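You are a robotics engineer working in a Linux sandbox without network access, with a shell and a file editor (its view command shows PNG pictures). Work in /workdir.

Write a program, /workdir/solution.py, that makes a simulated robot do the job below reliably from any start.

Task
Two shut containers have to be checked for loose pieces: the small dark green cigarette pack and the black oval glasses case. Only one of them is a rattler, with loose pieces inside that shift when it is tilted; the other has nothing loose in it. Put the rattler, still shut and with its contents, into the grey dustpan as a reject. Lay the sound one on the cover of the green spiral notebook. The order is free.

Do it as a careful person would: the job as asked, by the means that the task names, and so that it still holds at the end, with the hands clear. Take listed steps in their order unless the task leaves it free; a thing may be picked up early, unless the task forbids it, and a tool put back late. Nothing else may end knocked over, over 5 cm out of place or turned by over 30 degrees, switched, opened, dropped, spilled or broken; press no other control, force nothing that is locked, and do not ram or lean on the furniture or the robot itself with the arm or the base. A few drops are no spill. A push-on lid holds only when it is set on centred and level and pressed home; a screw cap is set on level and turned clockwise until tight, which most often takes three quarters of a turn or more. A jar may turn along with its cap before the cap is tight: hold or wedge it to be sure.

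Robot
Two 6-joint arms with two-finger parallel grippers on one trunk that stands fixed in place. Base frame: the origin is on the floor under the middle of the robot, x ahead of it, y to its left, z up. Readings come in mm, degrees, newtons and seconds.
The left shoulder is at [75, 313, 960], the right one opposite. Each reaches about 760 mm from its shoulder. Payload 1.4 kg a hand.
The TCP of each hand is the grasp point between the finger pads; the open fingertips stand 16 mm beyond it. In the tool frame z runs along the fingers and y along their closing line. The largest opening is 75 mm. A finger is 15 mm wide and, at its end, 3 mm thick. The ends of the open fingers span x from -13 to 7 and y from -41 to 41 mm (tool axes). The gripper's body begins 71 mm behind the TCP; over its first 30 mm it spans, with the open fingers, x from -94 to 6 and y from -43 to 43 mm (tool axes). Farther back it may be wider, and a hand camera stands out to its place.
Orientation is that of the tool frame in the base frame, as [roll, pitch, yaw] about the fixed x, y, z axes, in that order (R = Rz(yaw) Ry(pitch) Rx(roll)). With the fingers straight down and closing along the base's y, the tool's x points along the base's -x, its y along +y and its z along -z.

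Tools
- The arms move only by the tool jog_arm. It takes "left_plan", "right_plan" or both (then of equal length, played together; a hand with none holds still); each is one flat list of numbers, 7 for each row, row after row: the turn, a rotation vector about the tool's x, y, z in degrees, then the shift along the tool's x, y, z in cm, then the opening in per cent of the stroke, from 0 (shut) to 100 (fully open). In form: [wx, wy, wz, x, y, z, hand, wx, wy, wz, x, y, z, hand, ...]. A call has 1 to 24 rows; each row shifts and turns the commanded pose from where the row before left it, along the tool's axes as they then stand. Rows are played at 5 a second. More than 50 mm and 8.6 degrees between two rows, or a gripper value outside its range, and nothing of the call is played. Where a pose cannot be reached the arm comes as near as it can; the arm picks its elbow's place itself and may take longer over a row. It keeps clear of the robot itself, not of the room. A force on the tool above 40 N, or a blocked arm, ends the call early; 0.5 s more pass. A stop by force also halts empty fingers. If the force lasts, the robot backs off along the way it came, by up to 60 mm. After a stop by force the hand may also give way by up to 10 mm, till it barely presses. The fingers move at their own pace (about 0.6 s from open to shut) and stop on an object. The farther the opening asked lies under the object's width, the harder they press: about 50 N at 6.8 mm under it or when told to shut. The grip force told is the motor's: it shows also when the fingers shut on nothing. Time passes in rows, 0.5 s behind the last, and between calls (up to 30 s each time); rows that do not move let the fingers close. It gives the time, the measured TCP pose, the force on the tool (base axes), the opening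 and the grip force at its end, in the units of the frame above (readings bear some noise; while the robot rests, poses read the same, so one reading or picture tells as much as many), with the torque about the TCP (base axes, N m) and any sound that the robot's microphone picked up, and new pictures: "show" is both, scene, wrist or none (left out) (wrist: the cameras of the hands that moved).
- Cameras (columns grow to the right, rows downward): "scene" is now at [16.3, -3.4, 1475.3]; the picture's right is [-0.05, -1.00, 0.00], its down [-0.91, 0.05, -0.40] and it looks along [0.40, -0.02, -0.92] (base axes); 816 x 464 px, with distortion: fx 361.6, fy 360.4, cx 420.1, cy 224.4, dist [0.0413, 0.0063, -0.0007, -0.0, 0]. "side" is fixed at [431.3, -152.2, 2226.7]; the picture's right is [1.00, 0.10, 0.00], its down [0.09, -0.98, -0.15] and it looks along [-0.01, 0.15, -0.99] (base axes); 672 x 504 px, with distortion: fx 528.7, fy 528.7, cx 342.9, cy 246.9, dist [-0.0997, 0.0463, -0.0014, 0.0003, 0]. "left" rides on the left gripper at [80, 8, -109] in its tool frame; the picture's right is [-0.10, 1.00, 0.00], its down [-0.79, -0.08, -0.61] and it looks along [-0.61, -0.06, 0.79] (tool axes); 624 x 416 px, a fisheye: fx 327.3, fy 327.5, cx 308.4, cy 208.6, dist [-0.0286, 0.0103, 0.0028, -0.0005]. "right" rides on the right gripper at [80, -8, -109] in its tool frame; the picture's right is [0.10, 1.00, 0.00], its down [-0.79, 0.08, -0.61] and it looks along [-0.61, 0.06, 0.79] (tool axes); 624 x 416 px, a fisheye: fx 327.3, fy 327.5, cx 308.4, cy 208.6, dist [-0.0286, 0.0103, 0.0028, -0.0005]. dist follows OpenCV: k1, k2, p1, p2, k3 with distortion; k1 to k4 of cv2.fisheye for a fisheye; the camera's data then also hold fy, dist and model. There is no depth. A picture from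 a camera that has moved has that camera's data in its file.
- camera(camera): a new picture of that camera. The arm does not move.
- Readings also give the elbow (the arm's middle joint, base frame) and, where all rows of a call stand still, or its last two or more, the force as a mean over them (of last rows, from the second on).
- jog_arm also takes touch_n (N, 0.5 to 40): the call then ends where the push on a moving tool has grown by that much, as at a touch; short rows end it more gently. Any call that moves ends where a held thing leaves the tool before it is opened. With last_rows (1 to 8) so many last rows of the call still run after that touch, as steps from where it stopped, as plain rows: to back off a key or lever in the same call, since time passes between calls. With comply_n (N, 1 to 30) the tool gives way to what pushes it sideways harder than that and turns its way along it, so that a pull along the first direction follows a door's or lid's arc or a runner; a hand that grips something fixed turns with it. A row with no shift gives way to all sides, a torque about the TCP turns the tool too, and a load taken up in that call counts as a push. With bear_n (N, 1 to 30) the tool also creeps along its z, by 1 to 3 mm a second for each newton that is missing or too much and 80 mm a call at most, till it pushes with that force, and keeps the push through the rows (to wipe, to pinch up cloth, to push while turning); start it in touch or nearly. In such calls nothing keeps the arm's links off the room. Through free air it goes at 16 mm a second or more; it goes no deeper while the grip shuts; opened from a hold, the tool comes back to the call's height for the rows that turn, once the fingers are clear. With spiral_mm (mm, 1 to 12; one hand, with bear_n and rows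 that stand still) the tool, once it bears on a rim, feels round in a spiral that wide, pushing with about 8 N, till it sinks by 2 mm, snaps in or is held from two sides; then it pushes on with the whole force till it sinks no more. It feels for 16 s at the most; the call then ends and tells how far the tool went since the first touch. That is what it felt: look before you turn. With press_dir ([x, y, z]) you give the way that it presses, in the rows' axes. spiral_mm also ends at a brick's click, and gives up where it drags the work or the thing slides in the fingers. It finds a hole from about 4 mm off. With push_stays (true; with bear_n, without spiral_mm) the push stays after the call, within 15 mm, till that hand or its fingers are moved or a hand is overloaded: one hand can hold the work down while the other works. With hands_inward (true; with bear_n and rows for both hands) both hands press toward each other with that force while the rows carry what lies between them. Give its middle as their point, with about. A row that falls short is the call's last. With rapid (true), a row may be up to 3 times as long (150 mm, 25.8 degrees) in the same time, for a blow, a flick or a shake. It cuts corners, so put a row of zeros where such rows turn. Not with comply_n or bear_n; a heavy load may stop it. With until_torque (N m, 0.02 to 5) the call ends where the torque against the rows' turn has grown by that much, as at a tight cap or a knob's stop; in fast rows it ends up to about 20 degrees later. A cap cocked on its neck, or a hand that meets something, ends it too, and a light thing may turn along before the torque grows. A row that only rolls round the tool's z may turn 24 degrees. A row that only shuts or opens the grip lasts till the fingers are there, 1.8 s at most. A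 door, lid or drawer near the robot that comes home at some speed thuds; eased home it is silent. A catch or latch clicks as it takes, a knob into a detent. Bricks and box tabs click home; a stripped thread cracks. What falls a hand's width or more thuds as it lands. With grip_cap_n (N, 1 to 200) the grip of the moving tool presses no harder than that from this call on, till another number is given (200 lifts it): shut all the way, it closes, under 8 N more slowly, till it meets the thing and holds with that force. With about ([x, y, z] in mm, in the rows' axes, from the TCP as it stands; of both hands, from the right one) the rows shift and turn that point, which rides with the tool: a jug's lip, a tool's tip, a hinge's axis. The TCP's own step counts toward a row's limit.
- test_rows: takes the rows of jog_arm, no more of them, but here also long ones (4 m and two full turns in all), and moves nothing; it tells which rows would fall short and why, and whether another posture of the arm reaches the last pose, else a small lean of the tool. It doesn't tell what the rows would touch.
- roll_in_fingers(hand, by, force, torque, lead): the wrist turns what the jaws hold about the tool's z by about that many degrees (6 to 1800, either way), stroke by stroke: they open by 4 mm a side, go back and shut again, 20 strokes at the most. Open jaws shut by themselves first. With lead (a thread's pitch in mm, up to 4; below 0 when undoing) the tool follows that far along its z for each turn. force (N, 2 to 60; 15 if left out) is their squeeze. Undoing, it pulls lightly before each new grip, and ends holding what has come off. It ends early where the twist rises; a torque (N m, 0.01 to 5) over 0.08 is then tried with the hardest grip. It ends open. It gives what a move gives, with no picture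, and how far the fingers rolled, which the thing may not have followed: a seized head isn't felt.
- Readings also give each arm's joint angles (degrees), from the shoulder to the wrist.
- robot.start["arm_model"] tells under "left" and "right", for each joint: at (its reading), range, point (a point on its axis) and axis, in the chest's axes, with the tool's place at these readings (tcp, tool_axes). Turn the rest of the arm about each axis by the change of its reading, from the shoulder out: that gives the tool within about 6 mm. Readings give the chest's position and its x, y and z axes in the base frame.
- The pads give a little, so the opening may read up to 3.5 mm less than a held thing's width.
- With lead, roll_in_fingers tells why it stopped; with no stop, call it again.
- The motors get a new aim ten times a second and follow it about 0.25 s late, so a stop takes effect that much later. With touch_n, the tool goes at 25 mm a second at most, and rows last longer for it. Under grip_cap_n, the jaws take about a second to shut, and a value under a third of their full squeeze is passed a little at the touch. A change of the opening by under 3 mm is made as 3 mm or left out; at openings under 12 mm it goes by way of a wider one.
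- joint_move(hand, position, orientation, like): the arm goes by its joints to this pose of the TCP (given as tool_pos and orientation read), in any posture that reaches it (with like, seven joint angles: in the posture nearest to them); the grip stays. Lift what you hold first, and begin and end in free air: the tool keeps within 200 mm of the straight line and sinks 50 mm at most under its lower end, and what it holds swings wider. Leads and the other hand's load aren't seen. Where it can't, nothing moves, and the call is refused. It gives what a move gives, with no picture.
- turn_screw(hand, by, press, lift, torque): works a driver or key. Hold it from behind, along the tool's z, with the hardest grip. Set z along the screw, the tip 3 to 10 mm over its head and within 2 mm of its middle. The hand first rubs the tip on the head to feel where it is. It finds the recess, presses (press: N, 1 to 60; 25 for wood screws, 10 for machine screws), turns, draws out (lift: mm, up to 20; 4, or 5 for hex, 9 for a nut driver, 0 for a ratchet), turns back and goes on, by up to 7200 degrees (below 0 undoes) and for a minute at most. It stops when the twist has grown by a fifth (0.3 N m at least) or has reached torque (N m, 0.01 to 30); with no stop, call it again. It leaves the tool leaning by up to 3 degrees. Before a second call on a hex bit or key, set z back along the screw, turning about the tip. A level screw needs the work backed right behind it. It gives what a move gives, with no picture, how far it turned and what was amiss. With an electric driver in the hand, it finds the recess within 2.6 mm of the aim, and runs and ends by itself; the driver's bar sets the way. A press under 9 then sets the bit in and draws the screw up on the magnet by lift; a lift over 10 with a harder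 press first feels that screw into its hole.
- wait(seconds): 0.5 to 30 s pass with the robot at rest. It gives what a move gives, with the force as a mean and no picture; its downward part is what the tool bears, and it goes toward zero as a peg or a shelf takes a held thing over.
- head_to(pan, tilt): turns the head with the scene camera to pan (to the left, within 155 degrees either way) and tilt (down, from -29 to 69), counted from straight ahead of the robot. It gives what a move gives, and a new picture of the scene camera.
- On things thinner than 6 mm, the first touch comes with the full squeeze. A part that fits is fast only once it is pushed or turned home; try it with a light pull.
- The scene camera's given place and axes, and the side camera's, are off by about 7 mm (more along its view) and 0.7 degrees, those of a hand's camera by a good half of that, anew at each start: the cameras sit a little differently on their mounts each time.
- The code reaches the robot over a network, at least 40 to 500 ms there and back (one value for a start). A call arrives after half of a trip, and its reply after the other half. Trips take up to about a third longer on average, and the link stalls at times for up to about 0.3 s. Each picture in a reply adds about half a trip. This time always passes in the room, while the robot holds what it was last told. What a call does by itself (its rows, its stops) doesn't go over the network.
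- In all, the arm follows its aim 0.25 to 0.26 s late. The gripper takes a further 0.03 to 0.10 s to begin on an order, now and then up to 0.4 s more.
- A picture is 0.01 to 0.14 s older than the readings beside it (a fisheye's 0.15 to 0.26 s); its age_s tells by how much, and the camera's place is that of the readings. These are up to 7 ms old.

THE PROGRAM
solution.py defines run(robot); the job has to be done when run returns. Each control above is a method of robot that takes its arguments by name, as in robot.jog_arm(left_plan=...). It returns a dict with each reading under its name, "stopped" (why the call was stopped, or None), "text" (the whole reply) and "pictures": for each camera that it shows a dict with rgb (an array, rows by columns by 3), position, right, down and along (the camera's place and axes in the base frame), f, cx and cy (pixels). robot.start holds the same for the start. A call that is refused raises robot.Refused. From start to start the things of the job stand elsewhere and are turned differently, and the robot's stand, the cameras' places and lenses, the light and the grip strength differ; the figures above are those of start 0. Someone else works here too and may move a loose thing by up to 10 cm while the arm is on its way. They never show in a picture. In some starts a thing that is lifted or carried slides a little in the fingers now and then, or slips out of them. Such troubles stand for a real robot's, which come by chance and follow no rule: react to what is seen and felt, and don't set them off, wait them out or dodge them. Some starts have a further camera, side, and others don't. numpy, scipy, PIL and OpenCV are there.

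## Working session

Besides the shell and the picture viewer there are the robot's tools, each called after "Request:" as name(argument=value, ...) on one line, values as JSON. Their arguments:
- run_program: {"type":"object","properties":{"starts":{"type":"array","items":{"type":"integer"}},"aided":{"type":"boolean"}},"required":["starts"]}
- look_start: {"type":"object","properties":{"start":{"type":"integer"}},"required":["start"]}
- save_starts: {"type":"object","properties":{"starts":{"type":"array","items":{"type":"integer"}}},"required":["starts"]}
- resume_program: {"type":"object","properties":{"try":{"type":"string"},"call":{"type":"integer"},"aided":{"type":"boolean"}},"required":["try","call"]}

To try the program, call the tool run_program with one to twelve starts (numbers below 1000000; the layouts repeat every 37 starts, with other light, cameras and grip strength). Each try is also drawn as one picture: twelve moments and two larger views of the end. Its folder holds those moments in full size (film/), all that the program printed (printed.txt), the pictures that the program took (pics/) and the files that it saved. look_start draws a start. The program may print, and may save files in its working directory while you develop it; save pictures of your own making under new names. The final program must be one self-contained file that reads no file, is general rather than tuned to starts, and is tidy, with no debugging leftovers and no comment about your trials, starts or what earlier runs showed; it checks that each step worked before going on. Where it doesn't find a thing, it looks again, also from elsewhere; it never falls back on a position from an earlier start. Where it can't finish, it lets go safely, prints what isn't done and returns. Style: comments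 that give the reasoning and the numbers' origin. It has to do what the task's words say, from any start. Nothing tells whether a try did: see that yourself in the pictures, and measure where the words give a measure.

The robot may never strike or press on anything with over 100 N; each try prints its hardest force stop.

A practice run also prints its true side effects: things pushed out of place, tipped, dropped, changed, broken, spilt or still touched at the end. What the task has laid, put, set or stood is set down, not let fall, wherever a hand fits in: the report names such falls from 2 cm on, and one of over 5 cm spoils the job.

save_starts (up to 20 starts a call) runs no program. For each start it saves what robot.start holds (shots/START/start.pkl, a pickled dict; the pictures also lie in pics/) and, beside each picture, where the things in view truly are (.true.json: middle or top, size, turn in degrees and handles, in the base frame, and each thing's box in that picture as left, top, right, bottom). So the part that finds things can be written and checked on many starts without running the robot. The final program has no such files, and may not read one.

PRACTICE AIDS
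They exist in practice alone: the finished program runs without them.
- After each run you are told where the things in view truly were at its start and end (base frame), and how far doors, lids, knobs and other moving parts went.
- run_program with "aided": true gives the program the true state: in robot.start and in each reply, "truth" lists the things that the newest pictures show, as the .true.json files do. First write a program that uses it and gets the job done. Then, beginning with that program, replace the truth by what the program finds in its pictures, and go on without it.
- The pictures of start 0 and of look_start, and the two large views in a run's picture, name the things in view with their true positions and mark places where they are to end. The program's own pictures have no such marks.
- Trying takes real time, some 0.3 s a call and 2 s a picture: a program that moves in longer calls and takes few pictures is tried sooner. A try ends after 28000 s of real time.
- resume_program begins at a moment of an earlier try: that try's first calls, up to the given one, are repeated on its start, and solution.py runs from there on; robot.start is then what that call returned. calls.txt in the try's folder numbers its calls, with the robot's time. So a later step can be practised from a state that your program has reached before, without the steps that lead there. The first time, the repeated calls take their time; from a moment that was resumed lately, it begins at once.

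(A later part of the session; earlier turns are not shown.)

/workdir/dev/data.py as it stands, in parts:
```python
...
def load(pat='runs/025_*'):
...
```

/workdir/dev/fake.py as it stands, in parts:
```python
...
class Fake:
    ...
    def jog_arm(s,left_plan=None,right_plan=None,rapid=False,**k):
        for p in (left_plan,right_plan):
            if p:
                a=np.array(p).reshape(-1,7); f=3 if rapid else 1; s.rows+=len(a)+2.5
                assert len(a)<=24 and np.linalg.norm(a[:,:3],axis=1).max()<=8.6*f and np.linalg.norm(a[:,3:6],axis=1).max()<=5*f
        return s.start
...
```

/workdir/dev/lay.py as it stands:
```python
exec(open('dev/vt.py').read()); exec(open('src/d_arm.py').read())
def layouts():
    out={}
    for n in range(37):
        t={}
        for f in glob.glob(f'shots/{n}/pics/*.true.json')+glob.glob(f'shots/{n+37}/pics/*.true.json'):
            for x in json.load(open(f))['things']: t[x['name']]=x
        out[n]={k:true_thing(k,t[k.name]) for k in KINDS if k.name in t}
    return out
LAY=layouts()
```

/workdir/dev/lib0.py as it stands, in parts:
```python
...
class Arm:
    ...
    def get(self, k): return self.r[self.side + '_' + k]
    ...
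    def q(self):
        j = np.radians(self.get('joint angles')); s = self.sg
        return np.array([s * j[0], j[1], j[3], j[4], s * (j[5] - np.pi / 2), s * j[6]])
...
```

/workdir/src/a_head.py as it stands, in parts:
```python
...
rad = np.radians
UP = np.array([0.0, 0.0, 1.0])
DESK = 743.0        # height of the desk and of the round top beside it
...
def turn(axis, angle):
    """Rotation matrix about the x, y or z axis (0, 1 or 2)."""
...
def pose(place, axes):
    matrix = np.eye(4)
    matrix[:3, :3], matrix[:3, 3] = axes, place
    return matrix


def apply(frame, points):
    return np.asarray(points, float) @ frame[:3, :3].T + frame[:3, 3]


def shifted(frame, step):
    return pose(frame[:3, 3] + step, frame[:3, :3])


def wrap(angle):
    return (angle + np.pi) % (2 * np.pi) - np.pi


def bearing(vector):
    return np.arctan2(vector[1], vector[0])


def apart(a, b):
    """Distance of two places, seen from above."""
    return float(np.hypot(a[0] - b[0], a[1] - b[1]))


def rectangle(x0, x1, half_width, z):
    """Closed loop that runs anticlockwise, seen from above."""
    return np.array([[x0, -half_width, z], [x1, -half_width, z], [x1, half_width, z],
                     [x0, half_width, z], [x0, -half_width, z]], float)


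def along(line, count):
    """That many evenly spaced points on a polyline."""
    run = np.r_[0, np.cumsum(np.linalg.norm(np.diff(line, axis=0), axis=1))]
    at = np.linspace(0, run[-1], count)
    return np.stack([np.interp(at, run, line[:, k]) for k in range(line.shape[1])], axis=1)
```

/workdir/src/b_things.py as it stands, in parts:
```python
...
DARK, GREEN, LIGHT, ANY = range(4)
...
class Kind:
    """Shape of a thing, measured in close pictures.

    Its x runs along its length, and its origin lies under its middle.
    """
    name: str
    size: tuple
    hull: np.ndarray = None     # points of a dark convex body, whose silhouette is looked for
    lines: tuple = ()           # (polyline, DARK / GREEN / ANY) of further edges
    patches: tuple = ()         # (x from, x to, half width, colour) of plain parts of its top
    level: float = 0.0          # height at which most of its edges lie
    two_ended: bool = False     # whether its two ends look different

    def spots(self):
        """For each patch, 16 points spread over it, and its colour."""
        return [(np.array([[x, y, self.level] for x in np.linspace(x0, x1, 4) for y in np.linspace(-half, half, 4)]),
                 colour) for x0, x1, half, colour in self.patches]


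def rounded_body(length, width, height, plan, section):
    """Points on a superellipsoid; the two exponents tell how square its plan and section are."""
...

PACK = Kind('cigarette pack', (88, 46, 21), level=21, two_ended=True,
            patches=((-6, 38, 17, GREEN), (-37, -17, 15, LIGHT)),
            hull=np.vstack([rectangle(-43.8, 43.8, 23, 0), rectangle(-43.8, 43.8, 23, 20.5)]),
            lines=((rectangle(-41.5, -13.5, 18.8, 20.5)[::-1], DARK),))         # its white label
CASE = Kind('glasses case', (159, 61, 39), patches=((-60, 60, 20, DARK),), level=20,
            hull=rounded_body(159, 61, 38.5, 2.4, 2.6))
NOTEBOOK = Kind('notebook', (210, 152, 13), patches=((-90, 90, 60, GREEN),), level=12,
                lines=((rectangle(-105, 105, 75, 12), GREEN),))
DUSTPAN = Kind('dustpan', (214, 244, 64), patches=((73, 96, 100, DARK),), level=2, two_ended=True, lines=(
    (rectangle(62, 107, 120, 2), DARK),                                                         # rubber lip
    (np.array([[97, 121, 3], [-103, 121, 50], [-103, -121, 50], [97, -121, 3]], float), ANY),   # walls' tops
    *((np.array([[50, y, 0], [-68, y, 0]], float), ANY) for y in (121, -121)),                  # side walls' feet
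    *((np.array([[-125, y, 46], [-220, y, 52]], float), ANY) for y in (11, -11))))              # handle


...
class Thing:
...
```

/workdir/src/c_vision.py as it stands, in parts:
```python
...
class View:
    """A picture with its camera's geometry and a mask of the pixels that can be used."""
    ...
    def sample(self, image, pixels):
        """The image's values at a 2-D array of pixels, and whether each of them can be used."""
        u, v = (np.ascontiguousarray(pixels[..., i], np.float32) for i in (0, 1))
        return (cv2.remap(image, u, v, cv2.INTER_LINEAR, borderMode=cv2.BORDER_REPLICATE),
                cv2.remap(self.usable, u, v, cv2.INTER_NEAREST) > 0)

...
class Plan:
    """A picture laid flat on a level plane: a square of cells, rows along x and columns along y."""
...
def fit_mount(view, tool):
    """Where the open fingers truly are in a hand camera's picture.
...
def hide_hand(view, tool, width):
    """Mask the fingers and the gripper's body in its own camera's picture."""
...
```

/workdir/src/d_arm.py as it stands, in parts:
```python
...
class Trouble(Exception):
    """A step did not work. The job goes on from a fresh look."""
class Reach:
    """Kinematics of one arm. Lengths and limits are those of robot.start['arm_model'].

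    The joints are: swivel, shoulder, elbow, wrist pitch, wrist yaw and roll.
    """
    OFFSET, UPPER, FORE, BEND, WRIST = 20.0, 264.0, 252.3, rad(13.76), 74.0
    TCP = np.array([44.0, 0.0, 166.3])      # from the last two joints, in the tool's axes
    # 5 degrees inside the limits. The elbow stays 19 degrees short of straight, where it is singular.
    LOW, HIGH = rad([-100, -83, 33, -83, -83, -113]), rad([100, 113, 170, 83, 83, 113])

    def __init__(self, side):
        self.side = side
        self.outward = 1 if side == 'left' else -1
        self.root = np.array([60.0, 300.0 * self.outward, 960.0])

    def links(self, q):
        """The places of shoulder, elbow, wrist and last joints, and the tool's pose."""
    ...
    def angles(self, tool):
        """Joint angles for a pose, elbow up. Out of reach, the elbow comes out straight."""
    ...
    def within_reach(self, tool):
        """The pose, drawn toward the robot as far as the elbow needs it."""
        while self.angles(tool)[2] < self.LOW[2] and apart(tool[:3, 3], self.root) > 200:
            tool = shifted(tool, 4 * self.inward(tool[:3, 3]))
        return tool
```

```bash
cd /workdir
python - <<'E'
s=open('src/d_arm.py').read()
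s=s.replace("""    # 5 degrees inside the limits. The elbow stays 19 degrees short of straight, where it is singular.
    LOW, HIGH = rad([-100, -83, 33, -83, -83, -113]), rad([100, 113, 170, 83, 83, 113])""",
"""    # 5 degrees inside the limits. The elbow stays 22 degrees short of straight: nearer to it, the
    # joints' friction is reckoned as a force of over 40 N and stops the arm.
    LOW, HIGH = rad([-100, -83, 36, -83, -83, -113]), rad([100, 113, 170, 83, 83, 113])""")
s+='''

def facing(heading, lean, roll=0.0):
    """Axes of a hand that points down, leans toward `heading` and is then rolled.

    Without a roll its camera hangs on the underside, so it can lean 45 degrees at most at the desk.
    """
    return turn(2, heading) @ turn(1, np.pi - lean) @ turn(2, roll)


def hand_points(width):
    """Points all over a hand with that opening, in the tool's axes: the fingers' first."""
    fingers = [[x, side * (width / 2 + y), z] for side in (1, -1) for x, y, z in (
        (6, 2, 17), (-6, 2, 13), (7, 8, -12), (-25, 5, -12), (7, 16, -33), (7, 27, -55), (-50, 15, -55))]
    body = [[x, y, z] for x in range(-94, 7, 25) for y in (-43, 0, 43) for z in (-71, -101)]
    camera = [[x, y, z] for x in (68, 98) for y in (-22, 22) for z in (-102, -130)]
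    wrist = [[x, y, -166] for x in (-80, -8) for y in (-36, 36)]
    return np.array(fingers + body + camera + wrist, float)


class Arm(Reach):
    """One arm, with its last readings, its commanded pose and what its camera has taught it."""

    def __init__(self, robot, side):
        super().__init__(side)
        self.robot = robot
        self.readings = robot.start
        self.aim = self.tool            # the commanded pose, from which the rows count
        self.opening = 100.0
        self.load = None                # the kind of thing that is held,
        self.grip = None                # and the tool's pose in that thing's frame
        self.sounds = 0                 # calls in which the microphone picked something up
        self.offset = np.zeros(3)       # from a place as the head sees it to the same in this arm's readings
        self.mount, self.mount_quality = np.zeros(3), 0.0
        self.fit_camera()

    def read(self, name):
        return self.readings[f'{self.side}_{name}']

    @property
    def tool(self):
        return pose(self.read('tool_pos'), Rotation.from_euler('xyz', self.read('orientation'), degrees=True).as_matrix())

    def holds(self, kind):
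        # The pads give by up to 3.5 mm; a thing that is caught askew reads wider.
        return -6 < self.read('width') - kind.size[1] < 5

    def play(self, path, show=False, **options):
        """Go through these poses, one to a row."""
        for first in range(0, len(path), 24):
            rows = []
            for target in path[first:first + 24]:
                step = np.linalg.inv(self.aim) @ target
                rows += [*Rotation.from_matrix(step[:3, :3]).as_rotvec(degrees=True), *step[:3, 3] / 10, self.opening]
                self.aim = target
            if show and first + 24 >= len(path):
                options['show'] = 'wrist'
            try:
                self.readings = self.robot.jog_arm(**{f'{self.side}_plan': [float(v) for v in rows]}, **options)
            except self.robot.Refused as refusal:
                self.aim = self.tool
                raise Trouble(f'a move of the {self.side} arm was refused: {refusal}') from refusal
            self.sounds += bool(self.readings.get('heard'))
            problem = self.readings['stopped']
            if problem:         # a stop also takes the robot's own command back to about where the tool is
                self.aim = self.tool
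            if self.load and not self.holds(self.load):
                problem, self.load = f'the {self.load.name} is no longer in the fingers', None
            if problem:
                raise Trouble(f'{self.side} arm: {problem}')

    def line(self, aim, pace=20, rest=0, **options):
        """Straight to a commanded pose, by `pace` mm and 6 degrees a row at most, then `rest` rows at rest."""
        start = self.aim
        shift = aim[:3, 3] - start[:3, 3]
        spin = Rotation.from_matrix(start[:3, :3].T @ aim[:3, :3]).as_rotvec()
        count = 1 + int(max(np.linalg.norm(shift) / pace, np.linalg.norm(spin) / rad(6)))
        self.play([pose(start[:3, 3] + shift * part, start[:3, :3] @ Rotation.from_rotvec(spin * part).as_matrix())
                   for part in np.arange(1, count + 1) / count] + [aim] * rest, **options)

    def move(self, target, **options):
        """Straight to a nearby pose, counted from where the tool is.

        The soft arm trails its command by up to 15 mm. So the next step of an approach makes up for
        what the one before left over.
        """
        tool = self.tool
        self.line(self.within_reach(pose(self.aim[:3, 3] + target[:3, 3] - tool[:3, 3],
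                                         target[:3, :3] @ tool[:3, :3].T @ self.aim[:3, :3])), **options)

    def rise(self, height, **options):
        """Straight up, drawing in where the arm is stretched out."""
        self.line(self.within_reach(shifted(self.aim, height * UP)), **options)

    def swing(self, target, rest=0, **options):
        """A long move through free air, by the joints so that none meets its limit; slower with a load."""
        target = self.within_reach(target)
        first, last = self.angles(self.aim), self.angles(target)
        longest, widest = (40, rad(8)) if self.load else (70, rad(14))
        for count in range(1, 200):
            path = [self.aim]
            for part in np.arange(1, count + 1) / count:
                tool = self.links(first + (last - first) * part)[1]
                level = self.aim[2, 3] + (target[2, 3] - self.aim[2, 3]) * part
                path.append(shifted(tool, max(level - tool[2, 3], 0) * UP))         # never sag toward the desk
            if all(np.linalg.norm(b[:3, 3] - a[:3, 3]) < longest
                   and Rotation.from_matrix(a[:3, :3].T @ b[:3, :3]).magnitude() < widest for a, b in zip(path, path[1:])):
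                break
        self.play(path[1:] + [path[-1]] * rest, rapid=not self.load, **options)

    def park(self):
        """Fold the arm out to its side, high above the desk and out of the head's view of it."""
        self.opening = 100.0
        parked = self.links(rad([72 * self.outward, 10, 88, 80, 0, 0]))[1]
        if not np.allclose(self.aim, parked, atol=0.01):
            self.swing(parked)

    def fit_camera(self):
        """Keep the best fit of the open fingers; a dark background spoils some."""
        if self.read('width') > 73:
            mount, quality = fit_mount(View(self.readings['pictures'][self.side]), self.tool)
            if quality > max(self.mount_quality, 0.6):
                self.mount, self.mount_quality = mount, quality

    def view(self):
        """The picture that came with the last move, with the hand masked."""
        self.fit_camera()
        view = View(self.readings['pictures'][self.side])
        view.place -= self.tool[:3, :3] @ self.mount
        hide_hand(view, self.tool, self.read('width'))
        return view
'''
open('src/d_arm.py','w').write(s)

s=open('src/b_things.py').read()
s=s.replace("""    two_ended: bool = False     # whether its two ends look different
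""","""    two_ended: bool = False     # whether its two ends look different
    blocks: tuple = ()          # (x from, x to, y from, y to, top) of boxes that a hand must keep out of
    bed: tuple = None           # (x from, x to, half width, height) of the area on which things are laid
""")
s=s.replace("""level=21, two_ended=True,
""","""level=21, two_ended=True, blocks=((-44, 44, -23, 23, 21),),
""")
s=s.replace("""            hull=rounded_body(159, 61, 38.5, 2.4, 2.6))""","""            hull=rounded_body(159, 61, 38.5, 2.4, 2.6), blocks=((-80, 80, -31, 31, 40),))""")
s=s.replace("""GREEN),))
DUSTPAN""","""GREEN),),
                blocks=((-105, 105, -77, 77, 13),), bed=(-105, 105, 72, 13))
DUSTPAN""")
s=s.replace("""for y in (11, -11))))              # handle
""","""for y in (11, -11))),              # handle
    blocks=((-110, -100, -122, 122, 64), (-238, -100, -15, 15, 64),
            *((-110, x, y - 4, y + 4, top) for y in (121, -121) for x, top in ((-40, 55), (30, 38), (100, 20)))),
    bed=(-100, 62, 117, 2))
""")
open('src/b_things.py','w').write(s)
E
cat > src/e_plan.py <<'E'
# ---------------------------------------------------------------------------------- planning
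# Choices are weighed by costs. A cost of 1 is a small drawback, and infinity rules a choice out.

TIP = np.array([1.0, 0.0, 17.0])        # the end of the shut fingers, in the tool's axes


def gap(points, things):
    """The least room between these points and the things; below zero a point is inside one."""
    least = np.inf
    for thing in things:
        x, y, z = ((points - thing.place) @ turn(2, thing.yaw)).T
        for x0, x1, y0, y1, top in thing.kind.blocks:
            least = min(least, np.max([x0 - x, x - x1, y0 - y, y - y1, z - top], axis=0).min())
    return least


def footprint(thing):
    """Points along a container's outline; the case's round ends count as cut off by 5 mm."""
    x, y = np.array(thing.kind.size[:2]) / 2 - (5 if thing.kind is CASE else 0)
    return apply(thing.frame, along(rectangle(-x, x, y, 0), 25))


def margin(thing, goal):
    """How far a container lies inside the goal's bed; below zero it sticks out."""
    x0, x1, half_width, _ = goal.kind.bed
    x, y, _ = apply(np.linalg.inv(goal.frame), footprint(thing)).T
    return np.min([x - x0, x1 - x, half_width - np.abs(y)])


def strain(arm, tool, width, things):
    """Cost of a pose. The head's places are off by about 20 mm, so 25 mm and 20 degrees should be spare."""
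    slack = arm.slack(tool)
    if slack < 0:
        return np.inf
    room = gap(apply(tool, hand_points(width)), things)
    return np.inf if room < -3 else max(1 - slack / rad(20), 0) * 3 + max(1 - room / 25, 0) ** 2 * 6


def grips(kind):
    """Ways to hold a container across its width: (cost, the tool's pose in its frame).

    Leaning out adds reach, and so does holding the long case nearer to one end. The TCP is 21 mm up,
    which leaves 4 mm under the fingertips; on the case, 3 mm above its widest line.
    """
    leans, shifts, height = ((0, 10, 20, 28, 35, 40), (0, 20, 35), 23) if kind is CASE else ((0, 10, 20, 28, 35), (0,), 21)
    return [((lean / 25) ** 2 + (shift / 20) ** 2, pose(turn(2, end) @ [-shift, 0, height], facing(end, rad(lean))))
            for end in (0, np.pi) for lean in leans for shift in shifts]


def holds_on(arm, thing, things):
    """The grips that this arm can take on a thing where it lies, with their costs."""
    found = [(cost + strain(arm, thing.frame @ grip, 75, things), grip) for cost, grip in grips(thing.kind)]
    return [(cost, grip) for cost, grip in found if cost < np.inf]


def berths_on(goal, kind):
    """Places for a container on or in its goal: (cost, the container there), the best first."""
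    x0, x1, half_width, height = goal.kind.bed
    found = []
    for x in np.array([-35, -18, 0, 18, 35]) + (x0 + x1) / 2:
        for y in np.array([-0.5, -0.25, 0, 0.25, 0.5]) * half_width:
            for yaw in rad(np.arange(0, 360, 15)):
                berth = Thing(kind, apply(goal.frame, [x, y, height]), goal.yaw + yaw)
                room = margin(berth, goal)
                if room > -8:
                    found.append((max(1 - room / 50, 0) ** 2 * 12 + np.hypot(x - (x0 + x1) / 2, y) / 60, berth))
    return sorted(found, key=lambda entry: entry[0])


def best_berth(arm, grip, berths, things):
    """The cheapest of these berths for a thing held with this grip: (cost, berth)."""
    best = np.inf, None
    for cost, berth in berths:
        if cost >= best[0]:
            break
        cost += strain(arm, berth.frame @ grip, 75, things)
        if cost < best[0]:
            best = cost, berth
    return best


def free_spots(view, ground):
    """Places on the bare desk with their free radius. `ground` are places where things have lain.

    The floor is as grey as the desk, so only the area between those places counts.
    """
    cell = 5.0
    plan = Plan(view, np.array([480.0, 0.0, DESK]), 320, cell)
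    log, usable = view.sample(view.log, plan.pixels)
    light = view.sample(view.paint, plan.pixels)[0][..., LIGHT]
    # Edges of things are steeper than 4 % a cell; the arms' soft shadows are not.
    steep = np.hypot(*np.gradient(cv2.GaussianBlur(log, (0, 0), 0.8), axis=(0, 1))).max(axis=2) > 0.04
    room = cell * cv2.distanceTransform(np.uint8(usable & (light > 0.5) & ~steep), cv2.DIST_L2, 5)
    hull = cv2.convexHull(np.array(ground, np.float32)[:, :2].copy())
    return [(place, radius) for place, radius in zip(plan.places[::4, ::4].reshape(-1, 3), room[::4, ::4].ravel())
            if radius > 35 and cv2.pointPolygonTest(hull, (float(place[0]), float(place[1])), True) > -radius / 2]


def relay_berths(taker, giver, kind, spots, berths, things):
    """Places on the desk from which the other arm can take a container on to one of these berths."""
    onward = [(cost + best_berth(taker, grip, berths, things)[0], grip) for cost, grip in grips(kind)]
    onward = [(cost, grip) for cost, grip in onward if cost < np.inf]
    needed = np.hypot(*kind.size[:2]) / 2 + 30

    def cramped(radius):
        return max(1 - radius / needed, 0) ** 2 * 40

    def far(place):     # beyond 480 mm a hand has to lean out
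        return sum(max(apart(place, arm.root) - 480, 0) for arm in (taker, giver)) / 40

    found = []
    for place, radius in sorted(spots, key=lambda spot: cramped(spot[1]) + far(spot[0]))[:10]:
        for yaw in rad(np.arange(0, 180, 15)):
            berth = Thing(kind, place, yaw)
            if gap(footprint(berth), things) > 12:
                cost = cramped(radius) + min([np.inf] + [
                    cost + strain(taker, berth.frame @ grip, 75, things) for cost, grip in onward])
                found += [(cost, berth), (cost, replace(berth, yaw=yaw + np.pi))]
    return sorted(found, key=lambda entry: entry[0])


def pushing_pose(arm, tip, roll, tilt):
    """The steepest pose in which the shut fingers, coming from the arm's root, reach this place.

    Rolled on its side the hand can lean by 65 degrees before its body is as low as its tips.
    """
    for lean in rad(np.arange(25, 66, 2)):
        axes = tilt.T @ facing(bearing(tip - arm.root), lean, roll)
        tool = pose(tip - axes @ TIP, axes)
        if arm.slack(tool) > (rad(8) if lean < rad(58) else 0):
            return tool
    return None


def best_stroke(arm, pack, things, tilt):
    """A push with the shut fingers that brings the pack nearer: the tool's poses along it.

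    The fingers slide on the pack's top, so they go down behind it, or as far behind as they reach,
    and push through its middle. Friction lets that push be turned inward by 30 degrees.
    """
    inward = arm.inward(pack.place)
    best = 0, None
    for angle in rad(np.arange(-100, 101, 10)):
        outward = turn(2, angle) @ -inward
        # The fingertips keep 14 mm from the pack's outline: their half width and the arm's error.
        start = pack.place + outward / np.max(np.abs(outward @ turn(2, pack.yaw))[:2] / (np.array(PACK.size[:2]) / 2 + 14))
        way = turn(2, np.sign(angle) * max(abs(angle) - rad(30), 0)) @ inward
        # The pack turns as it goes and slips off a push from the side sooner. 530 mm out, any grip reaches it.
        length = 14 + np.clip(apart(pack.place, arm.root) - 530, 30, 45 + 35 * max(np.cos(angle), 0))
        if gap(footprint(replace(pack, place=pack.place + way * length)), things) < 5:
            continue
        # From the side, the fingers push with their straight edge, which is on the camera's side.
        for roll in (-np.pi / 2, np.pi / 2) if abs(angle) < rad(35) else (np.sign(angle) * np.pi / 2,):
            path = [pushing_pose(arm, start + 5 * UP + way * part * length, roll, tilt) for part in (0, 0.5, 1)]
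            if all(tool is not None for tool in path):
                room = min(gap(apply(tool, hand_points(0)), things) for tool in path)
                gain = (2 + np.cos(angle)) * (way @ inward) * np.clip(room / 20, 0, 1)
                if gain > best[0]:
                    best = gain, path
    return best[1]


def tilting_pose(arm, spot, heading, angle):
    """The held container tilted lengthwise above a spot, as low as it and the hand stay clear."""
    level = arm.grip[:3, :3]
    axes = turn(2, heading) @ level @ turn(1, angle)
    points = np.vstack([hand_points(arm.load.size[1]), apply(np.linalg.inv(arm.grip), arm.load.hull)])
    return pose([*spot[:2], DESK + CARRY - (points @ axes[2]).min()], axes)
E
cat >> src/a_head.py <<'E'
E
sed -i 's/^DESK = 743.0 .*/&\nCARRY = 70.0        # height at which things are carried: low, but over the tallest thing on the way/' src/a_head.py
cat > dev/t8.py <<'E'
exec(open('dev/lay.py').read()); exec(open('src/e_plan.py').read())
np.set_printoptions(precision=0,suppress=True,linewidth=200)
L,R=Reach('left'),Reach('right')
def gd(g): return 'lean%.0f s%.0f'%(np.degrees(np.arccos(-g[2,2])),np.hypot(g[0,3],g[1,3]))
for n,t in LAY.items():
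    t0=time.time(); out=[]
    oth=lambda *k:[v for kk,v in t.items() if kk not in k]
    B=berths_on(t[NOTEBOOK],CASE); best=(np.inf,)
    for c,g in holds_on(L,t[CASE],oth(CASE)):
        c2,b=best_berth(L,g,B,oth(CASE))
        if c+c2<best[0]: best=(c+c2,g,b)
    out.append('case r%.0f c%.1f %s m%.0f'%(apart(t[NOTEBOOK].place,L.root),best[0],gd(best[1]),margin(best[2],t[NOTEBOOK])) if len(best)>1 else 'CASE NONE')
    H=holds_on(L,t[PACK],oth(PACK))
    if H: c,g=min(H,key=lambda x:x[0]); out.append('pack c%.1f %s'%(c,gd(g)))
    else:
        p=best_stroke(L,t[PACK],oth(PACK),np.eye(3))
        if p is None: out.append('NO STROKE')
        else:
            a,b=apply(p[0],TIP),apply(p[2],TIP); i=L.inward(t[PACK].place)
            out.append('stroke ang%.0f dir%.0f len%.0f lean%.0f'%(np.degrees(wrap(bearing(a-t[PACK].place)-bearing(-i))),np.degrees(wrap(bearing(b-a)-bearing(i))),apart(a,b),np.degrees(np.arccos(-p[0][2,2]))))
    if DUSTPAN in t:
        B=berths_on(t[DUSTPAN],PACK)
        for A in (L,R):
            c=min([(c+best_berth(A,g,B,oth(PACK))[0],gd(g)) for c,g in grips(PACK)]); out.append('%s pan %.1f %s'%(A.side[0],*c))
    print(n,' | '.join(out),'%.1fs'%(time.time()-t0))
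E
python dev/t8.py
```

```text
0 case r635 c20.2 lean40 s20 m-3 | pack c2.2 lean35 s0 | l pan 3.3 lean35 s0 | r pan 0.3 lean10 s0 0.4s
1 case r627 c9.0 lean40 s20 m30 | stroke ang-70 dir-40 len71 lean61 | l pan inf lean0 s0 | r pan 0.3 lean10 s0 0.5s
2 case r547 c6.9 lean28 s0 m30 | stroke ang30 dir0 len89 lean63 | l pan inf lean0 s0 | r pan 0.3 lean10 s0 0.4s
3 case r550 c6.9 lean28 s0 m30 | stroke ang0 dir0 len94 lean63 | l pan 6.6 lean35 s0 | r pan 0.3 lean10 s0 0.4s
4 case r523 c8.2 lean20 s0 m30 | stroke ang0 dir0 len44 lean25 | l pan 20.1 lean35 s0 | r pan 0.3 lean10 s0 0.3s
5 case r523 c6.3 lean20 s0 m30 | pack c1.3 lean28 s0 | l pan 20.1 lean35 s0 | r pan 0.3 lean10 s0 0.3s
6 case r601 c7.8 lean35 s0 m30 | pack c2.2 lean35 s0 | l pan 14.5 lean35 s0 | r pan 0.3 lean10 s0 0.4s
7 case r582 c8.6 lean35 s0 m30 | stroke ang-0 dir0 len94 lean33 | l pan inf lean0 s0 | r pan 0.3 lean10 s0 0.4s
8 case r492 c5.7 lean10 s0 m30 | stroke ang0 dir0 len94 lean49 | l pan 20.5 lean35 s0 | r pan 0.3 lean10 s0 0.4s
9 case r485 c5.3 lean0 s0 m30 | stroke ang-40 dir-10 len86 lean63 | l pan inf lean0 s0 | r pan 0.3 lean10 s0 0.4s
10 case r555 c6.9 lean28 s0 m30 | stroke ang0 dir0 len94 lean43 | l pan 20.1 lean35 s0 | r pan 0.3 lean10 s0 0.4s
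11 case r463 c5.3 lean0 s0 m30 | pack c2.0 lean35 s0 | l pan 20.4 lean35 s0 | r pan 0.3 lean10 s0 0.3s
12 case r512 c6.3 lean20 s0 m30 | pack c0.6 lean20 s0 | l pan 13.0 lean35 s0 | r pan 0.3 lean10 s0 0.4s
13 case r493 c5.7 lean10 s0 m30 | pack c4.2 lean35 s0 | l pan 6.0 lean35 s0 | r pan 0.3 lean10 s0 0.3s
14 case r596 c7.4 lean35 s0 m30 | stroke ang-0 dir0 len94 lean65 | l pan inf lean0 s0 | r pan 0.3 lean10 s0 0.5s
15 case r586 c7.4 lean35 s0 m30 | stroke ang-0 dir-0 len94 lean65 | l pan 13.4 lean35 s0 | r pan 0.3 lean10 s0 0.4s
16 case r576 c7.7 lean28 s0 m30 | pack c1.3 lean28 s0 | l pan inf lean0 s0 | r pan inf lean0 s0 0.5s
17 case r439 c5.3 lean0 s0 m30 | pack c2.9 lean35 s0 | l pan 10.0 lean35 s0 | r pan 0.3 lean10 s0 0.3s
18 case r632 c9.6 lean40 s20 m30 | stroke ang0 dir0 len92 lean33 | l pan inf lean0 s0 | r pan 0.3 lean10 s0 0.4s
19 case r535 c6.3 lean20 s0 m30 | stroke ang0 dir0 len94 lean51 | l pan 4.4 lean35 s0 | r pan 0.3 lean10 s0 0.3s
20 case r536 c6.5 lean20 s0 m30 | stroke ang30 dir0 len89 lean65 | l pan 6.7 lean35 s0 | r pan 0.3 lean10 s0 0.4s
21 case r575 c7.4 lean35 s0 m30 | stroke ang-90 dir-60 len59 lean63 | l pan inf lean0 s0 | r pan 0.3 lean10 s0 0.5s
22 case r600 c8.3 lean40 s0 m30 | stroke ang-0 dir0 len94 lean63 | l pan inf lean0 s0 | r pan 0.3 lean10 s0 0.5s
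23 case r560 c6.9 lean28 s0 m30 | stroke ang0 dir-0 len94 lean61 | l pan inf lean0 s0 | r pan 0.3 lean10 s0 0.4s
24 case r417 c5.3 lean0 s0 m30 | stroke ang-0 dir0 len94 lean57 | l pan inf lean0 s0 | r pan 0.3 lean10 s0 0.4s
25 case r471 c5.7 lean10 s0 m30 | stroke ang-90 dir-60 len59 lean65 | l pan inf lean0 s0 | r pan 0.3 lean10 s0 0.4s
26 case r446 c5.3 lean0 s0 m30 | pack c0.6 lean20 s0 | l pan 13.4 lean35 s0 | r pan 0.3 lean10 s0 0.3s
27 case r525 c6.3 lean20 s0 m30 | stroke ang90 dir60 len59 lean61 | l pan inf lean0 s0 | r pan 0.3 lean10 s0 0.4s
28 case r460 c5.4 lean0 s0 m30 | stroke ang0 dir0 len94 lean53 | l pan 7.3 lean35 s0 | r pan 0.3 lean10 s0 0.3s
29 case r642 c9.9 lean40 s20 m26 | stroke ang0 dir-0 len94 lean59 | l pan 21.1 lean35 s0 | r pan 0.3 lean10 s0 0.5s
30 case r531 c6.3 lean20 s0 m30 | stroke ang-90 dir-60 len59 lean63 | l pan 13.4 lean35 s0 | r pan 0.3 lean10 s0 0.4s
31 case r432 c5.3 lean0 s0 m30 | stroke ang0 dir0 len94 lean59 | l pan 6.0 lean35 s0 | r pan 0.3 lean10 s0 0.3s
32 case r485 c5.7 lean10 s0 m30 | stroke ang0 dir0 len94 lean41 | l pan 14.3 lean35 s0 | r pan 0.3 lean10 s0 0.3s
33 case r550 c6.9 lean28 s0 m30 | stroke ang0 dir0 len64 lean25 | l pan 6.0 lean35 s0 | r pan 0.3 lean10 s0 0.4s
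34 case r525 c6.3 lean20 s0 m30 | stroke ang-100 dir-70 len59 lean61 | l pan inf lean0 s0 | r pan 0.3 lean10 s0 0.4s
35 case r610 c9.1 lean40 s0 m26 | stroke ang-90 dir-60 len59 lean61 | l pan inf lean0 s0 | r pan 0.3 lean10 s0 0.6s
36 case r505 c6.3 lean20 s0 m30 | stroke ang0 dir0 len83 lean31 | l pan inf lean0 s0 | r pan 0.3 lean10 s0 0.4s
```

```bash
cd /workdir; python - <<'E'
s=open('src/e_plan.py').read()
s=s.replace("else (np.sign(angle) * np.pi / 2,)","else (-np.sign(angle) * np.pi / 2,)")
s=s.replace("""    leans, shifts, height = ((0, 10, 20, 28, 35, 40), (0, 20, 35), 23) if kind is CASE else ((0, 10, 20, 28, 35), (0,), 21)
    return [((lean / 25) ** 2 + (shift / 20) ** 2, pose(turn(2, end) @ [-shift, 0, height], facing(end, rad(lean))))
            for end in (0, np.pi) for lean in leans for shift in shifts]""",
"""    shifts, height = ((0, 20, 35), 23) if kind is CASE else ((0, 15), 21)
    return [((lean / 25) ** 2 + max(lean - 35, 0) / 5 + (8 * shift / kind.size[0]) ** 2,
             pose(turn(2, end) @ [-shift, 0, height], facing(end, rad(lean))))
            for end in (0, np.pi) for lean in (0, 10, 20, 28, 35, 40, 45) for shift in shifts]""")
s=s.replace("""    for x in np.array([-35, -18, 0, 18, 35]) + (x0 + x1) / 2:
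        for y in np.array([-0.5, -0.25, 0, 0.25, 0.5]) * half_width:""","""    for x in np.array([-36, -18, 0, 18, 36]) + (x0 + x1) / 2:
        for y in np.linspace(-0.6, 0.6, 7) * half_width:""")
s=s[:s.index("def tilting_pose")]+'''def tilted(arm, spot, heading, angle):
    """The tool's pose with its load tilted lengthwise above a spot, as low as both stay clear."""
    axes = turn(2, heading) @ arm.grip[:3, :3] @ turn(1, angle)
    points = np.vstack([hand_points(arm.load.size[1]), apply(np.linalg.inv(arm.grip), arm.load.hull)])
    return pose([*spot[:2], DESK + CARRY - (points @ axes[2]).min()], axes)


def tilting_place(arm, thing, berth):
    """A spot and a heading at which the wrist can tilt its load both ways.

    The spot is on the way to the berth, so that whatever slips lands on the desk.
    """
    best = np.inf, None
    for drawn_in in (0, 40, 80):
        for part in np.linspace(0.2, 1, 5):
            spot = thing.place + (berth.place - thing.place) * part
            spot = spot + drawn_in * arm.inward(spot)
            for heading in rad(np.arange(0, 360, 15)):
                cost = drawn_in / 20 + abs(part - 0.6) + abs(wrap(heading - thing.yaw)) / 3
                if cost < best[0] and all(arm.slack(tilted(arm, spot, heading, angle)) > rad(3)
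                                          for angle in np.linspace(-TILT, TILT, 5)):
                    best = cost, (spot, heading)
    return best[1]
'''
s=s.replace("TIP = np.array","TILT = rad(60)                          # loose things slide at 45 degrees at the latest\nTIP = np.array")
open('src/e_plan.py','w').write(s)
E
cat > dev/t9.py <<'E'
exec(open('dev/lay.py').read()); exec(open('src/e_plan.py').read())
np.set_printoptions(precision=0,suppress=True,linewidth=200)
L,R=Reach('left'),Reach('right')
def gd(g): return 'lean%.0f s%.0f'%(np.degrees(np.arccos(-g[2,2])),np.hypot(g[0,3],g[1,3]))
for n,t in LAY.items():
    t0=time.time(); out=[]
    oth=lambda *k:[v for kk,v in t.items() if kk not in k]
    B=berths_on(t[NOTEBOOK],CASE); best=(np.inf,)
    for c,g in holds_on(L,t[CASE],oth(CASE)):
        c2,b=best_berth(L,g,B,oth(CASE,NOTEBOOK))
        if c+c2<best[0]: best=(c+c2,g,b)
    out.append('case c%.1f %s m%.0f'%(best[0],gd(best[1]),margin(best[2],t[NOTEBOOK])))
    L.grip,L.load=best[1],CASE; p=tilting_place(L,t[CASE],best[2])
    out.append('tilt %s r%.0f h%.0f'%(p[0][:2],apart(p[0],L.root),np.degrees(wrap(p[1]-t[CASE].yaw))) if p else 'NO TILT')
    if n==16:
        B=berths_on(t[DUSTPAN],PACK); print(t[DUSTPAN].place,np.degrees(t[DUSTPAN].yaw))
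        c=min([(c+best_berth(R,g,B,oth(PACK))[0],gd(g),best_berth(R,g,B,oth(PACK))[1]) for c,g in grips(PACK)],key=lambda x:x[0]); print(c[:2],c[2] and margin(c[2],t[DUSTPAN]))
    print(n,' | '.join(out),'%.1fs'%(time.time()-t0))
E
python dev/t9.py
```

```text
0 case c17.7 lean35 s20 m-3 | NO TILT 0.2s
1 case c6.3 lean35 s20 m30 | NO TILT 0.2s
2 case c3.1 lean28 s0 m30 | NO TILT 0.1s
3 case c3.1 lean28 s0 m30 | NO TILT 0.2s
4 case c4.3 lean10 s20 m30 | NO TILT 0.1s
5 case c2.5 lean20 s0 m30 | NO TILT 0.1s
6 case c4.2 lean35 s0 m30 | NO TILT 0.2s
7 case c4.9 lean28 s0 m30 | NO TILT 0.2s
8 case c2.0 lean10 s0 m30 | NO TILT 0.1s
9 case c1.8 lean0 s0 m30 | NO TILT 0.1s
10 case c3.1 lean28 s0 m30 | NO TILT 0.1s
11 case c1.8 lean0 s0 m30 | NO TILT 0.1s
12 case c2.5 lean20 s0 m30 | NO TILT 0.1s
13 case c2.0 lean10 s0 m30 | NO TILT 0.1s
14 case c3.8 lean35 s0 m30 | NO TILT 0.2s
15 case c3.8 lean35 s0 m30 | NO TILT 0.2s
[ 803. -257.  743.] -48.00000000000001
(np.float64(25.625111527028814), 'lean45 s0') -1.4333452979163894
16 case c3.9 lean28 s0 m30 | NO TILT 1.7s
17 case c1.8 lean0 s0 m30 | NO TILT 0.1s
18 case c6.8 lean40 s20 m30 | NO TILT 0.2s
19 case c2.5 lean20 s0 m30 | NO TILT 0.1s
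20 case c2.7 lean20 s0 m30 | NO TILT 0.2s
21 case c3.8 lean35 s0 m30 | NO TILT 0.2s
22 case c5.0 lean35 s20 m30 | NO TILT 0.2s
23 case c3.1 lean28 s0 m30 | NO TILT 0.1s
24 case c1.8 lean0 s0 m30 | NO TILT 0.1s
25 case c2.0 lean10 s0 m30 | NO TILT 0.1s
26 case c1.8 lean0 s0 m30 | NO TILT 0.1s
27 case c2.5 lean20 s0 m30 | NO TILT 0.1s
28 case c1.9 lean0 s0 m30 | NO TILT 0.1s
29 case c7.3 lean40 s20 m30 | NO TILT 0.2s
30 case c2.5 lean20 s0 m30 | NO TILT 0.1s
31 case c1.8 lean0 s0 m30 | NO TILT 0.1s
32 case c2.0 lean10 s0 m30 | NO TILT 0.1s
33 case c3.1 lean28 s0 m30 | NO TILT 0.2s
34 case c2.5 lean20 s0 m30 | NO TILT 0.1s
35 case c6.3 lean35 s20 m26 | NO TILT 0.2s
36 case c2.2 lean10 s0 m30 | NO TILT 0.1s
```

```bash
cd /workdir; cat > dev/t10.py <<'E'
exec(open('dev/lay.py').read()); exec(open('src/e_plan.py').read())
np.set_printoptions(precision=0,suppress=True,linewidth=200)
L=Reach('left'); L.load=CASE
for lean in (0,35):
  L.grip=pose([0,0,23],facing(0,rad(lean)))
  for h in (0,45,90):
    print(lean,h,*[np.degrees(L.angles(tilted(L,np.array([480,300.]),rad(h),rad(a))))[2:] for a in (-60,-30,0,30,60)])
for A in (60,55,50,45):
 for lean in (0,20,35,45):
  L.grip=pose([0,0,23],facing(0,rad(lean)))
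  print(A,lean,[(r,[h for h in range(0,180,15) if all(L.slack(tilted(L,np.array([60+r,300.]),rad(h),rad(a)))>0 for a in (-A,-A/2,0,A/2,A))]) for r in (300,350,400,450,500)])
E
python dev/t10.py
```

```text
0 0 [141. -28.  -0.   0.] [110.  20.  -0.   0.] [68. 63. -0.  0.] [ 14. 116.  -0.   0.] [ 14. 137.  -0.   0.]
0 45 [124.  -2. -48. -40.] [102.  33. -22. -46.] [ 74.  61.  -0. -41.] [ 14. 112.  17. -32.] [ 14. 133.  28. -18.]
0 90 [  66.   90.  -56. -120.] [ 80.  65. -30. -97.] [ 85.  56.  -0. -84.] [ 77.  66.  29. -72.] [ 61.  89.  54. -52.]
35 0 [ 158. -101.   -0.    0.] [147. -45.  -0.   0.] [119.   5.  -0.   0.] [73. 60. -0.  0.] [ 14. 114.  -0.   0.]
35 45 [140. -98. -66.  11.] [130. -16. -52. -37.] [109.  21. -27. -46.] [ 76.  60.  -3. -42.] [ 14. 111.  14. -33.]
35 90 [ 37. 165. -67. 168.] [  64.   93.  -60. -127.] [  83.   62.  -35. -100.] [ 82.  61.  -5. -86.] [ 76.  69.  24. -74.]
60 0 [(300, []), (350, []), (400, []), (450, []), (500, [])]
60 20 [(300, []), (350, []), (400, []), (450, []), (500, [])]
60 35 [(300, []), (350, []), (400, []), (450, []), (500, [])]
60 45 [(300, []), (350, []), (400, []), (450, []), (500, [])]
55 0 [(300, []), (350, []), (400, []), (450, []), (500, [])]
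55 20 [(300, [60]), (350, []), (400, []), (450, []), (500, [])]
55 35 [(300, []), (350, []), (400, []), (450, []), (500, [])]
55 45 [(300, []), (350, []), (400, []), (450, []), (500, [])]
50 0 [(300, [75]), (350, []), (400, [90]), (450, []), (500, [])]
50 20 [(300, [45, 60]), (350, [60]), (400, [75]), (450, []), (500, [])]
50 35 [(300, [45]), (350, [30, 45]), (400, [60]), (450, []), (500, [])]
50 45 [(300, []), (350, []), (400, []), (450, []), (500, [])]
45 0 [(300, [75, 90]), (350, [75, 90]), (400, [90]), (450, [90]), (500, [])]
45 20 [(300, [15, 30, 45, 60]), (350, [60, 75]), (400, [75]), (450, []), (500, [])]
45 35 [(300, [45, 60]), (350, [15, 30, 45, 60]), (400, [30, 45, 60]), (450, []), (500, [])]
45 45 [(300, []), (350, []), (400, []), (450, [30, 45, 60]), (500, [])]
```

```bash
cd /workdir; grep -l "" runs/017_start12/* runs/018_start12/* 2>/dev/null | head; cat dev/e9.py | head -40; python - <<'E'
import pickle,numpy as np
L=pickle.load(open('runs/017_start12/log.pkl','rb'))['left']
from collections import defaultdict
D=defaultdict(list)
for e in L: D[e['tag']].append(e)
for k,v in D.items():
    M=np.array([e['r']['left_moment'] for e in v]); F=np.array([e['r']['left_contact_force'] for e in v]); q=np.array([e['r']['left_joint angles'] for e in v])
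    print(k,len(v),M.mean(0).round(3),M.std(0).round(3),F.std(0).round(2),q.std(0).round(2),[x for x in v[0]['r'] if 'mean' in x])
E
```

```text
runs/017_start12/calls.txt
runs/017_start12/film.png
runs/017_start12/log.pkl
runs/017_start12/solution.py
runs/017_start12/trace.txt
runs/018_start12/calls.txt
runs/018_start12/film.png
runs/018_start12/log.pkl
runs/018_start12/printed.txt
runs/018_start12/solution.py
def run(robot):
    L = Arm(robot, 'left'); L.grip = 0
    t0 = time.time()
    try:
        H = pose([400, 300, 950], grip_rot(0, np.radians(20))); L.cmd = H
        q0 = np.radians([0, 10, 105, 55, 0, 90]); L.swing(L.fk(q0), hold=2, tag='turn')
        def at(q, j, a):
            q = q.copy(); q[j] += np.radians(a); return L.fk(q)
        for j, q in ((4, q0), (5, q0 - np.radians([0, 0, 0, 80, 0, 0]))):
            L.swing(L.fk(q), tag='t')
            for p, prof in enumerate([(8, 8, 0), (2, 2, 0), (8, 0, 0, 0), (20, 20, 0, 0), (8, -6, 4, -3, 2, -1.5, 1.2, -1, .8, -.6, .5, -.4, .3, -.2, 0)]):
                for k in range(10):
                    L.play([at(q, j, d) for d in prof], tag='M %d %d 1 0' % (j, p), rapid=p in (3, 4))
                    if k == 9: L.r = robot.wait(seconds=20); L.note('W %d %d 1 0' % (j, p))
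        print('real s', time.time() - t0)
    finally:
        dump(L)
turn 1 [ 0.02 -0.01  0.06] [0. 0. 0.] [0. 0. 0.] [0. 0. 0. 0. 0. 0. 0.] ['left_mean force', 'right_mean force']
t 30 [-0.015  0.015 -0.014] [0.048 0.059 0.038] [2.68 0.8  1.23] [ 0.36  0.23  0.    0.54 31.78 31.02 35.89] []
M 4 70 1 0 4 [-0.048  0.022  0.015] [0.008 0.019 0.011] [1.89 0.45 0.4 ] [0.05 0.04 0.   0.04 0.11 0.04 0.08] ['left_mean force', 'right_mean force']
M 4 70 -1 0 4 [0.02  0.015 0.015] [0.016 0.015 0.018] [1.91 0.27 0.78] [0.08 0.05 0.   0.07 0.11 0.07 0.11] ['left_mean force', 'right_mean force']
M 3 70 1 0 4 [-0.005  0.03  -0.005] [0.027 0.031 0.023] [0.94 0.54 0.5 ] [0.08 0.   0.   0.07 0.23 0.   0.15] ['left_mean force', 'right_mean force']
M 3 70 -1 0 4 [-0.002 -0.028 -0.02 ] [0.015 0.004 0.025] [1.14 0.57 0.34] [0.05 0.   0.   0.04 0.16 0.04 0.11] ['left_mean force', 'right_mean force']
M 5 70 1 0 4 [ 0.045 -0.01  -0.015] [0.011 0.029 0.025] [1.44 0.23 0.91] [0.   0.   0.   0.07 0.15 0.04 0.09] ['left_mean force', 'right_mean force']
M 5 70 -1 0 4 [-0.012  0.018 -0.01 ] [0.004 0.045 0.007] [0.8  0.34 0.36] [0.   0.   0.   0.   0.17 0.   0.04] ['left_mean force', 'right_mean force']
M 4 -70 1 0 4 [-0.032 -0.008  0.   ] [0.015 0.008 0.012] [0.15 0.16 0.52] [0.04 0.   0.   0.04 0.11 0.12 0.07] ['left_mean force', 'right_mean force']
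M 4 -70 -1 0 4 [0.025 0.015 0.005] [0.009 0.039 0.015] [1.34 0.14 0.58] [0.05 0.04 0.   0.04 0.15 0.07 0.04] ['left_mean force', 'right_mean force']
M 3 -70 1 0 4 [-0.002  0.042  0.01 ] [0.013 0.019 0.027] [1.2  0.45 0.97] [0.05 0.   0.   0.07 0.2  0.05 0.11] ['left_mean force', 'right_mean force']
M 3 -70 -1 0 4 [ 0.01 -0.02  0.  ] [0.014 0.019 0.012] [1.21 0.18 0.49] [0.08 0.05 0.   0.13 0.11 0.04 0.04] ['left_mean force', 'right_mean force']
M 5 -70 1 0 4 [ 0.032 -0.025 -0.008] [0.022 0.027 0.013] [0.28 0.27 0.55] [0.04 0.   0.   0.21 0.04 0.05 0.1 ] ['left_mean force', 'right_mean force']
M 5 -70 -1 0 4 [-0.022 -0.005 -0.01 ] [0.025 0.046 0.021] [1.5  0.47 1.28] [0.07 0.   0.   0.17 0.15 0.05 0.13] ['left_mean force', 'right_mean force']
M 4 70 1 1 4 [-0.038  0.003 -0.005] [0.015 0.019 0.025] [1.71 0.62 0.83] [0.04 0.05 0.   0.08 0.13 0.   0.07] ['left_mean force', 'right_mean force']
M 4 70 -1 1 4 [ 0.03   0.012 -0.008] [0.014 0.029 0.026] [0.29 0.33 0.38] [0.05 0.04 0.   0.09 0.19 0.09 0.07] ['left_mean force', 'right_mean force']
M 3 70 1 1 4 [-0.005  0.03  -0.01 ] [0.009 0.016 0.038] [0.78 0.53 0.73] [0.   0.04 0.   0.09 0.16 0.   0.05] ['left_mean force', 'right_mean force']
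M 3 70 -1 1 4 [ 0.022 -0.042 -0.005] [0.019 0.024 0.021] [0.58 0.61 0.41] [0.07 0.04 0.   0.05 0.04 0.04 0.05] ['left_mean force', 'right_mean force']
M 5 70 1 1 4 [0.03  0.015 0.015] [0.012 0.056 0.015] [1.57 0.36 1.1 ] [0.04 0.   0.   0.   0.05 0.   0.  ] ['left_mean force', 'right_mean force']
M 5 70 -1 1 4 [-0.038  0.02  -0.002] [0.008 0.016 0.013] [1.22 0.4  0.85] [0.05 0.   0.   0.   0.1  0.   0.11] ['left_mean force', 'right_mean force']
M 4 -70 1 1 4 [-0.04  -0.008  0.022] [0.012 0.023 0.026] [1.26 0.26 0.7 ] [0.05 0.08 0.   0.05 0.   0.15 0.08] ['left_mean force', 'right_mean force']
M 4 -70 -1 1 4 [0.018 0.002 0.   ] [0.028 0.008 0.007] [0.76 0.49 0.5 ] [0.07 0.04 0.   0.07 0.07 0.08 0.07] ['left_mean force', 'right_mean force']
M 3 -70 1 1 4 [-0.01   0.04  -0.012] [0.025 0.007 0.028] [0.91 0.6  0.55] [0.   0.04 0.   0.05 0.07 0.04 0.08] ['left_mean force', 'right_mean force']
M 3 -70 -1 1 4 [ 0.005 -0.05   0.002] [0.025 0.012 0.016] [0.46 0.55 0.6 ] [0.04 0.09 0.   0.07 0.15 0.04 0.13] ['left_mean force', 'right_mean force']
M 5 -70 1 1 4 [ 0.028  0.022 -0.01 ] [0.004 0.027 0.021] [0.86 0.08 1.07] [0.04 0.   0.   0.   0.11 0.   0.19] ['left_mean force', 'right_mean force']
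M 5 -70 -1 1 4 [-0.028  0.02  -0.005] [0.018 0.025 0.017] [0.37 0.37 0.47] [0.04 0.   0.   0.   0.08 0.   0.05] ['left_mean force', 'right_mean force']
M 4 70 1 2 4 [-0.035  0.025  0.01 ] [0.027 0.018 0.023] [0.62 0.45 0.41] [0.08 0.04 0.   0.11 0.23 0.11 0.04] ['left_mean force', 'right_mean force']
M 4 70 -1 2 4 [ 0.035 -0.003  0.01 ] [0.011 0.027 0.03 ] [0.98 0.49 0.5 ] [0.08 0.05 0.   0.07 0.13 0.11 0.08] ['left_mean force', 'right_mean force']
M 3 70 1 2 4 [-0.012  0.042 -0.002] [0.019 0.022 0.013] [0.42 0.49 0.94] [0.04 0.   0.   0.08 0.15 0.04 0.04] ['left_mean force', 'right_mean force']
M 3 70 -1 2 4 [ 0.012 -0.018  0.002] [0.016 0.013 0.011] [0.55 0.18 0.64] [0.05 0.   0.   0.08 0.12 0.04 0.  ] ['left_mean force', 'right_mean force']
M 5 70 1 2 4 [0.038 0.008 0.01 ] [0.015 0.015 0.016] [1.25 1.03 0.85] [0.05 0.   0.   0.07 0.09 0.   0.11] ['left_mean force', 'right_mean force']
M 5 70 -1 2 4 [-0.03  -0.018 -0.003] [0.029 0.023 0.029] [0.51 0.27 0.55] [0.05 0.   0.   0.05 0.11 0.   0.11] ['left_mean force', 'right_mean force']
M 4 -70 1 2 4 [-0.032  0.012  0.005] [0.023 0.02  0.015] [1.41 0.57 0.64] [0.07 0.   0.   0.15 0.19 0.08 0.08] ['left_mean force', 'right_mean force']
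M 4 -70 -1 2 4 [ 0.03  -0.005  0.01 ] [0.027 0.015 0.017] [0.85 0.19 0.59] [0.05 0.   0.   0.13 0.12 0.08 0.12] ['left_mean force', 'right_mean force']
M 3 -70 1 2 4 [-0.008  0.032 -0.022] [0.019 0.008 0.025] [1.26 0.59 0.5 ] [0.05 0.04 0.   0.11 0.08 0.   0.04] ['left_mean force', 'right_mean force']
M 3 -70 -1 2 4 [ 0.015 -0.025  0.01 ] [0.025 0.011 0.019] [1.33 0.71 0.18] [0.05 0.   0.   0.22 0.15 0.04 0.09] ['left_mean force', 'right_mean force']
M 5 -70 1 2 4 [0.02  0.005 0.008] [0.016 0.021 0.019] [1.28 0.38 0.25] [0.04 0.04 0.   0.13 0.08 0.   0.17] ['left_mean force', 'right_mean force']
M 5 -70 -1 2 4 [-0.028 -0.008 -0.005] [0.023 0.022 0.023] [0.8  0.35 0.9 ] [0.   0.05 0.   0.11 0.04 0.   0.18] ['left_mean force', 'right_mean force']
```

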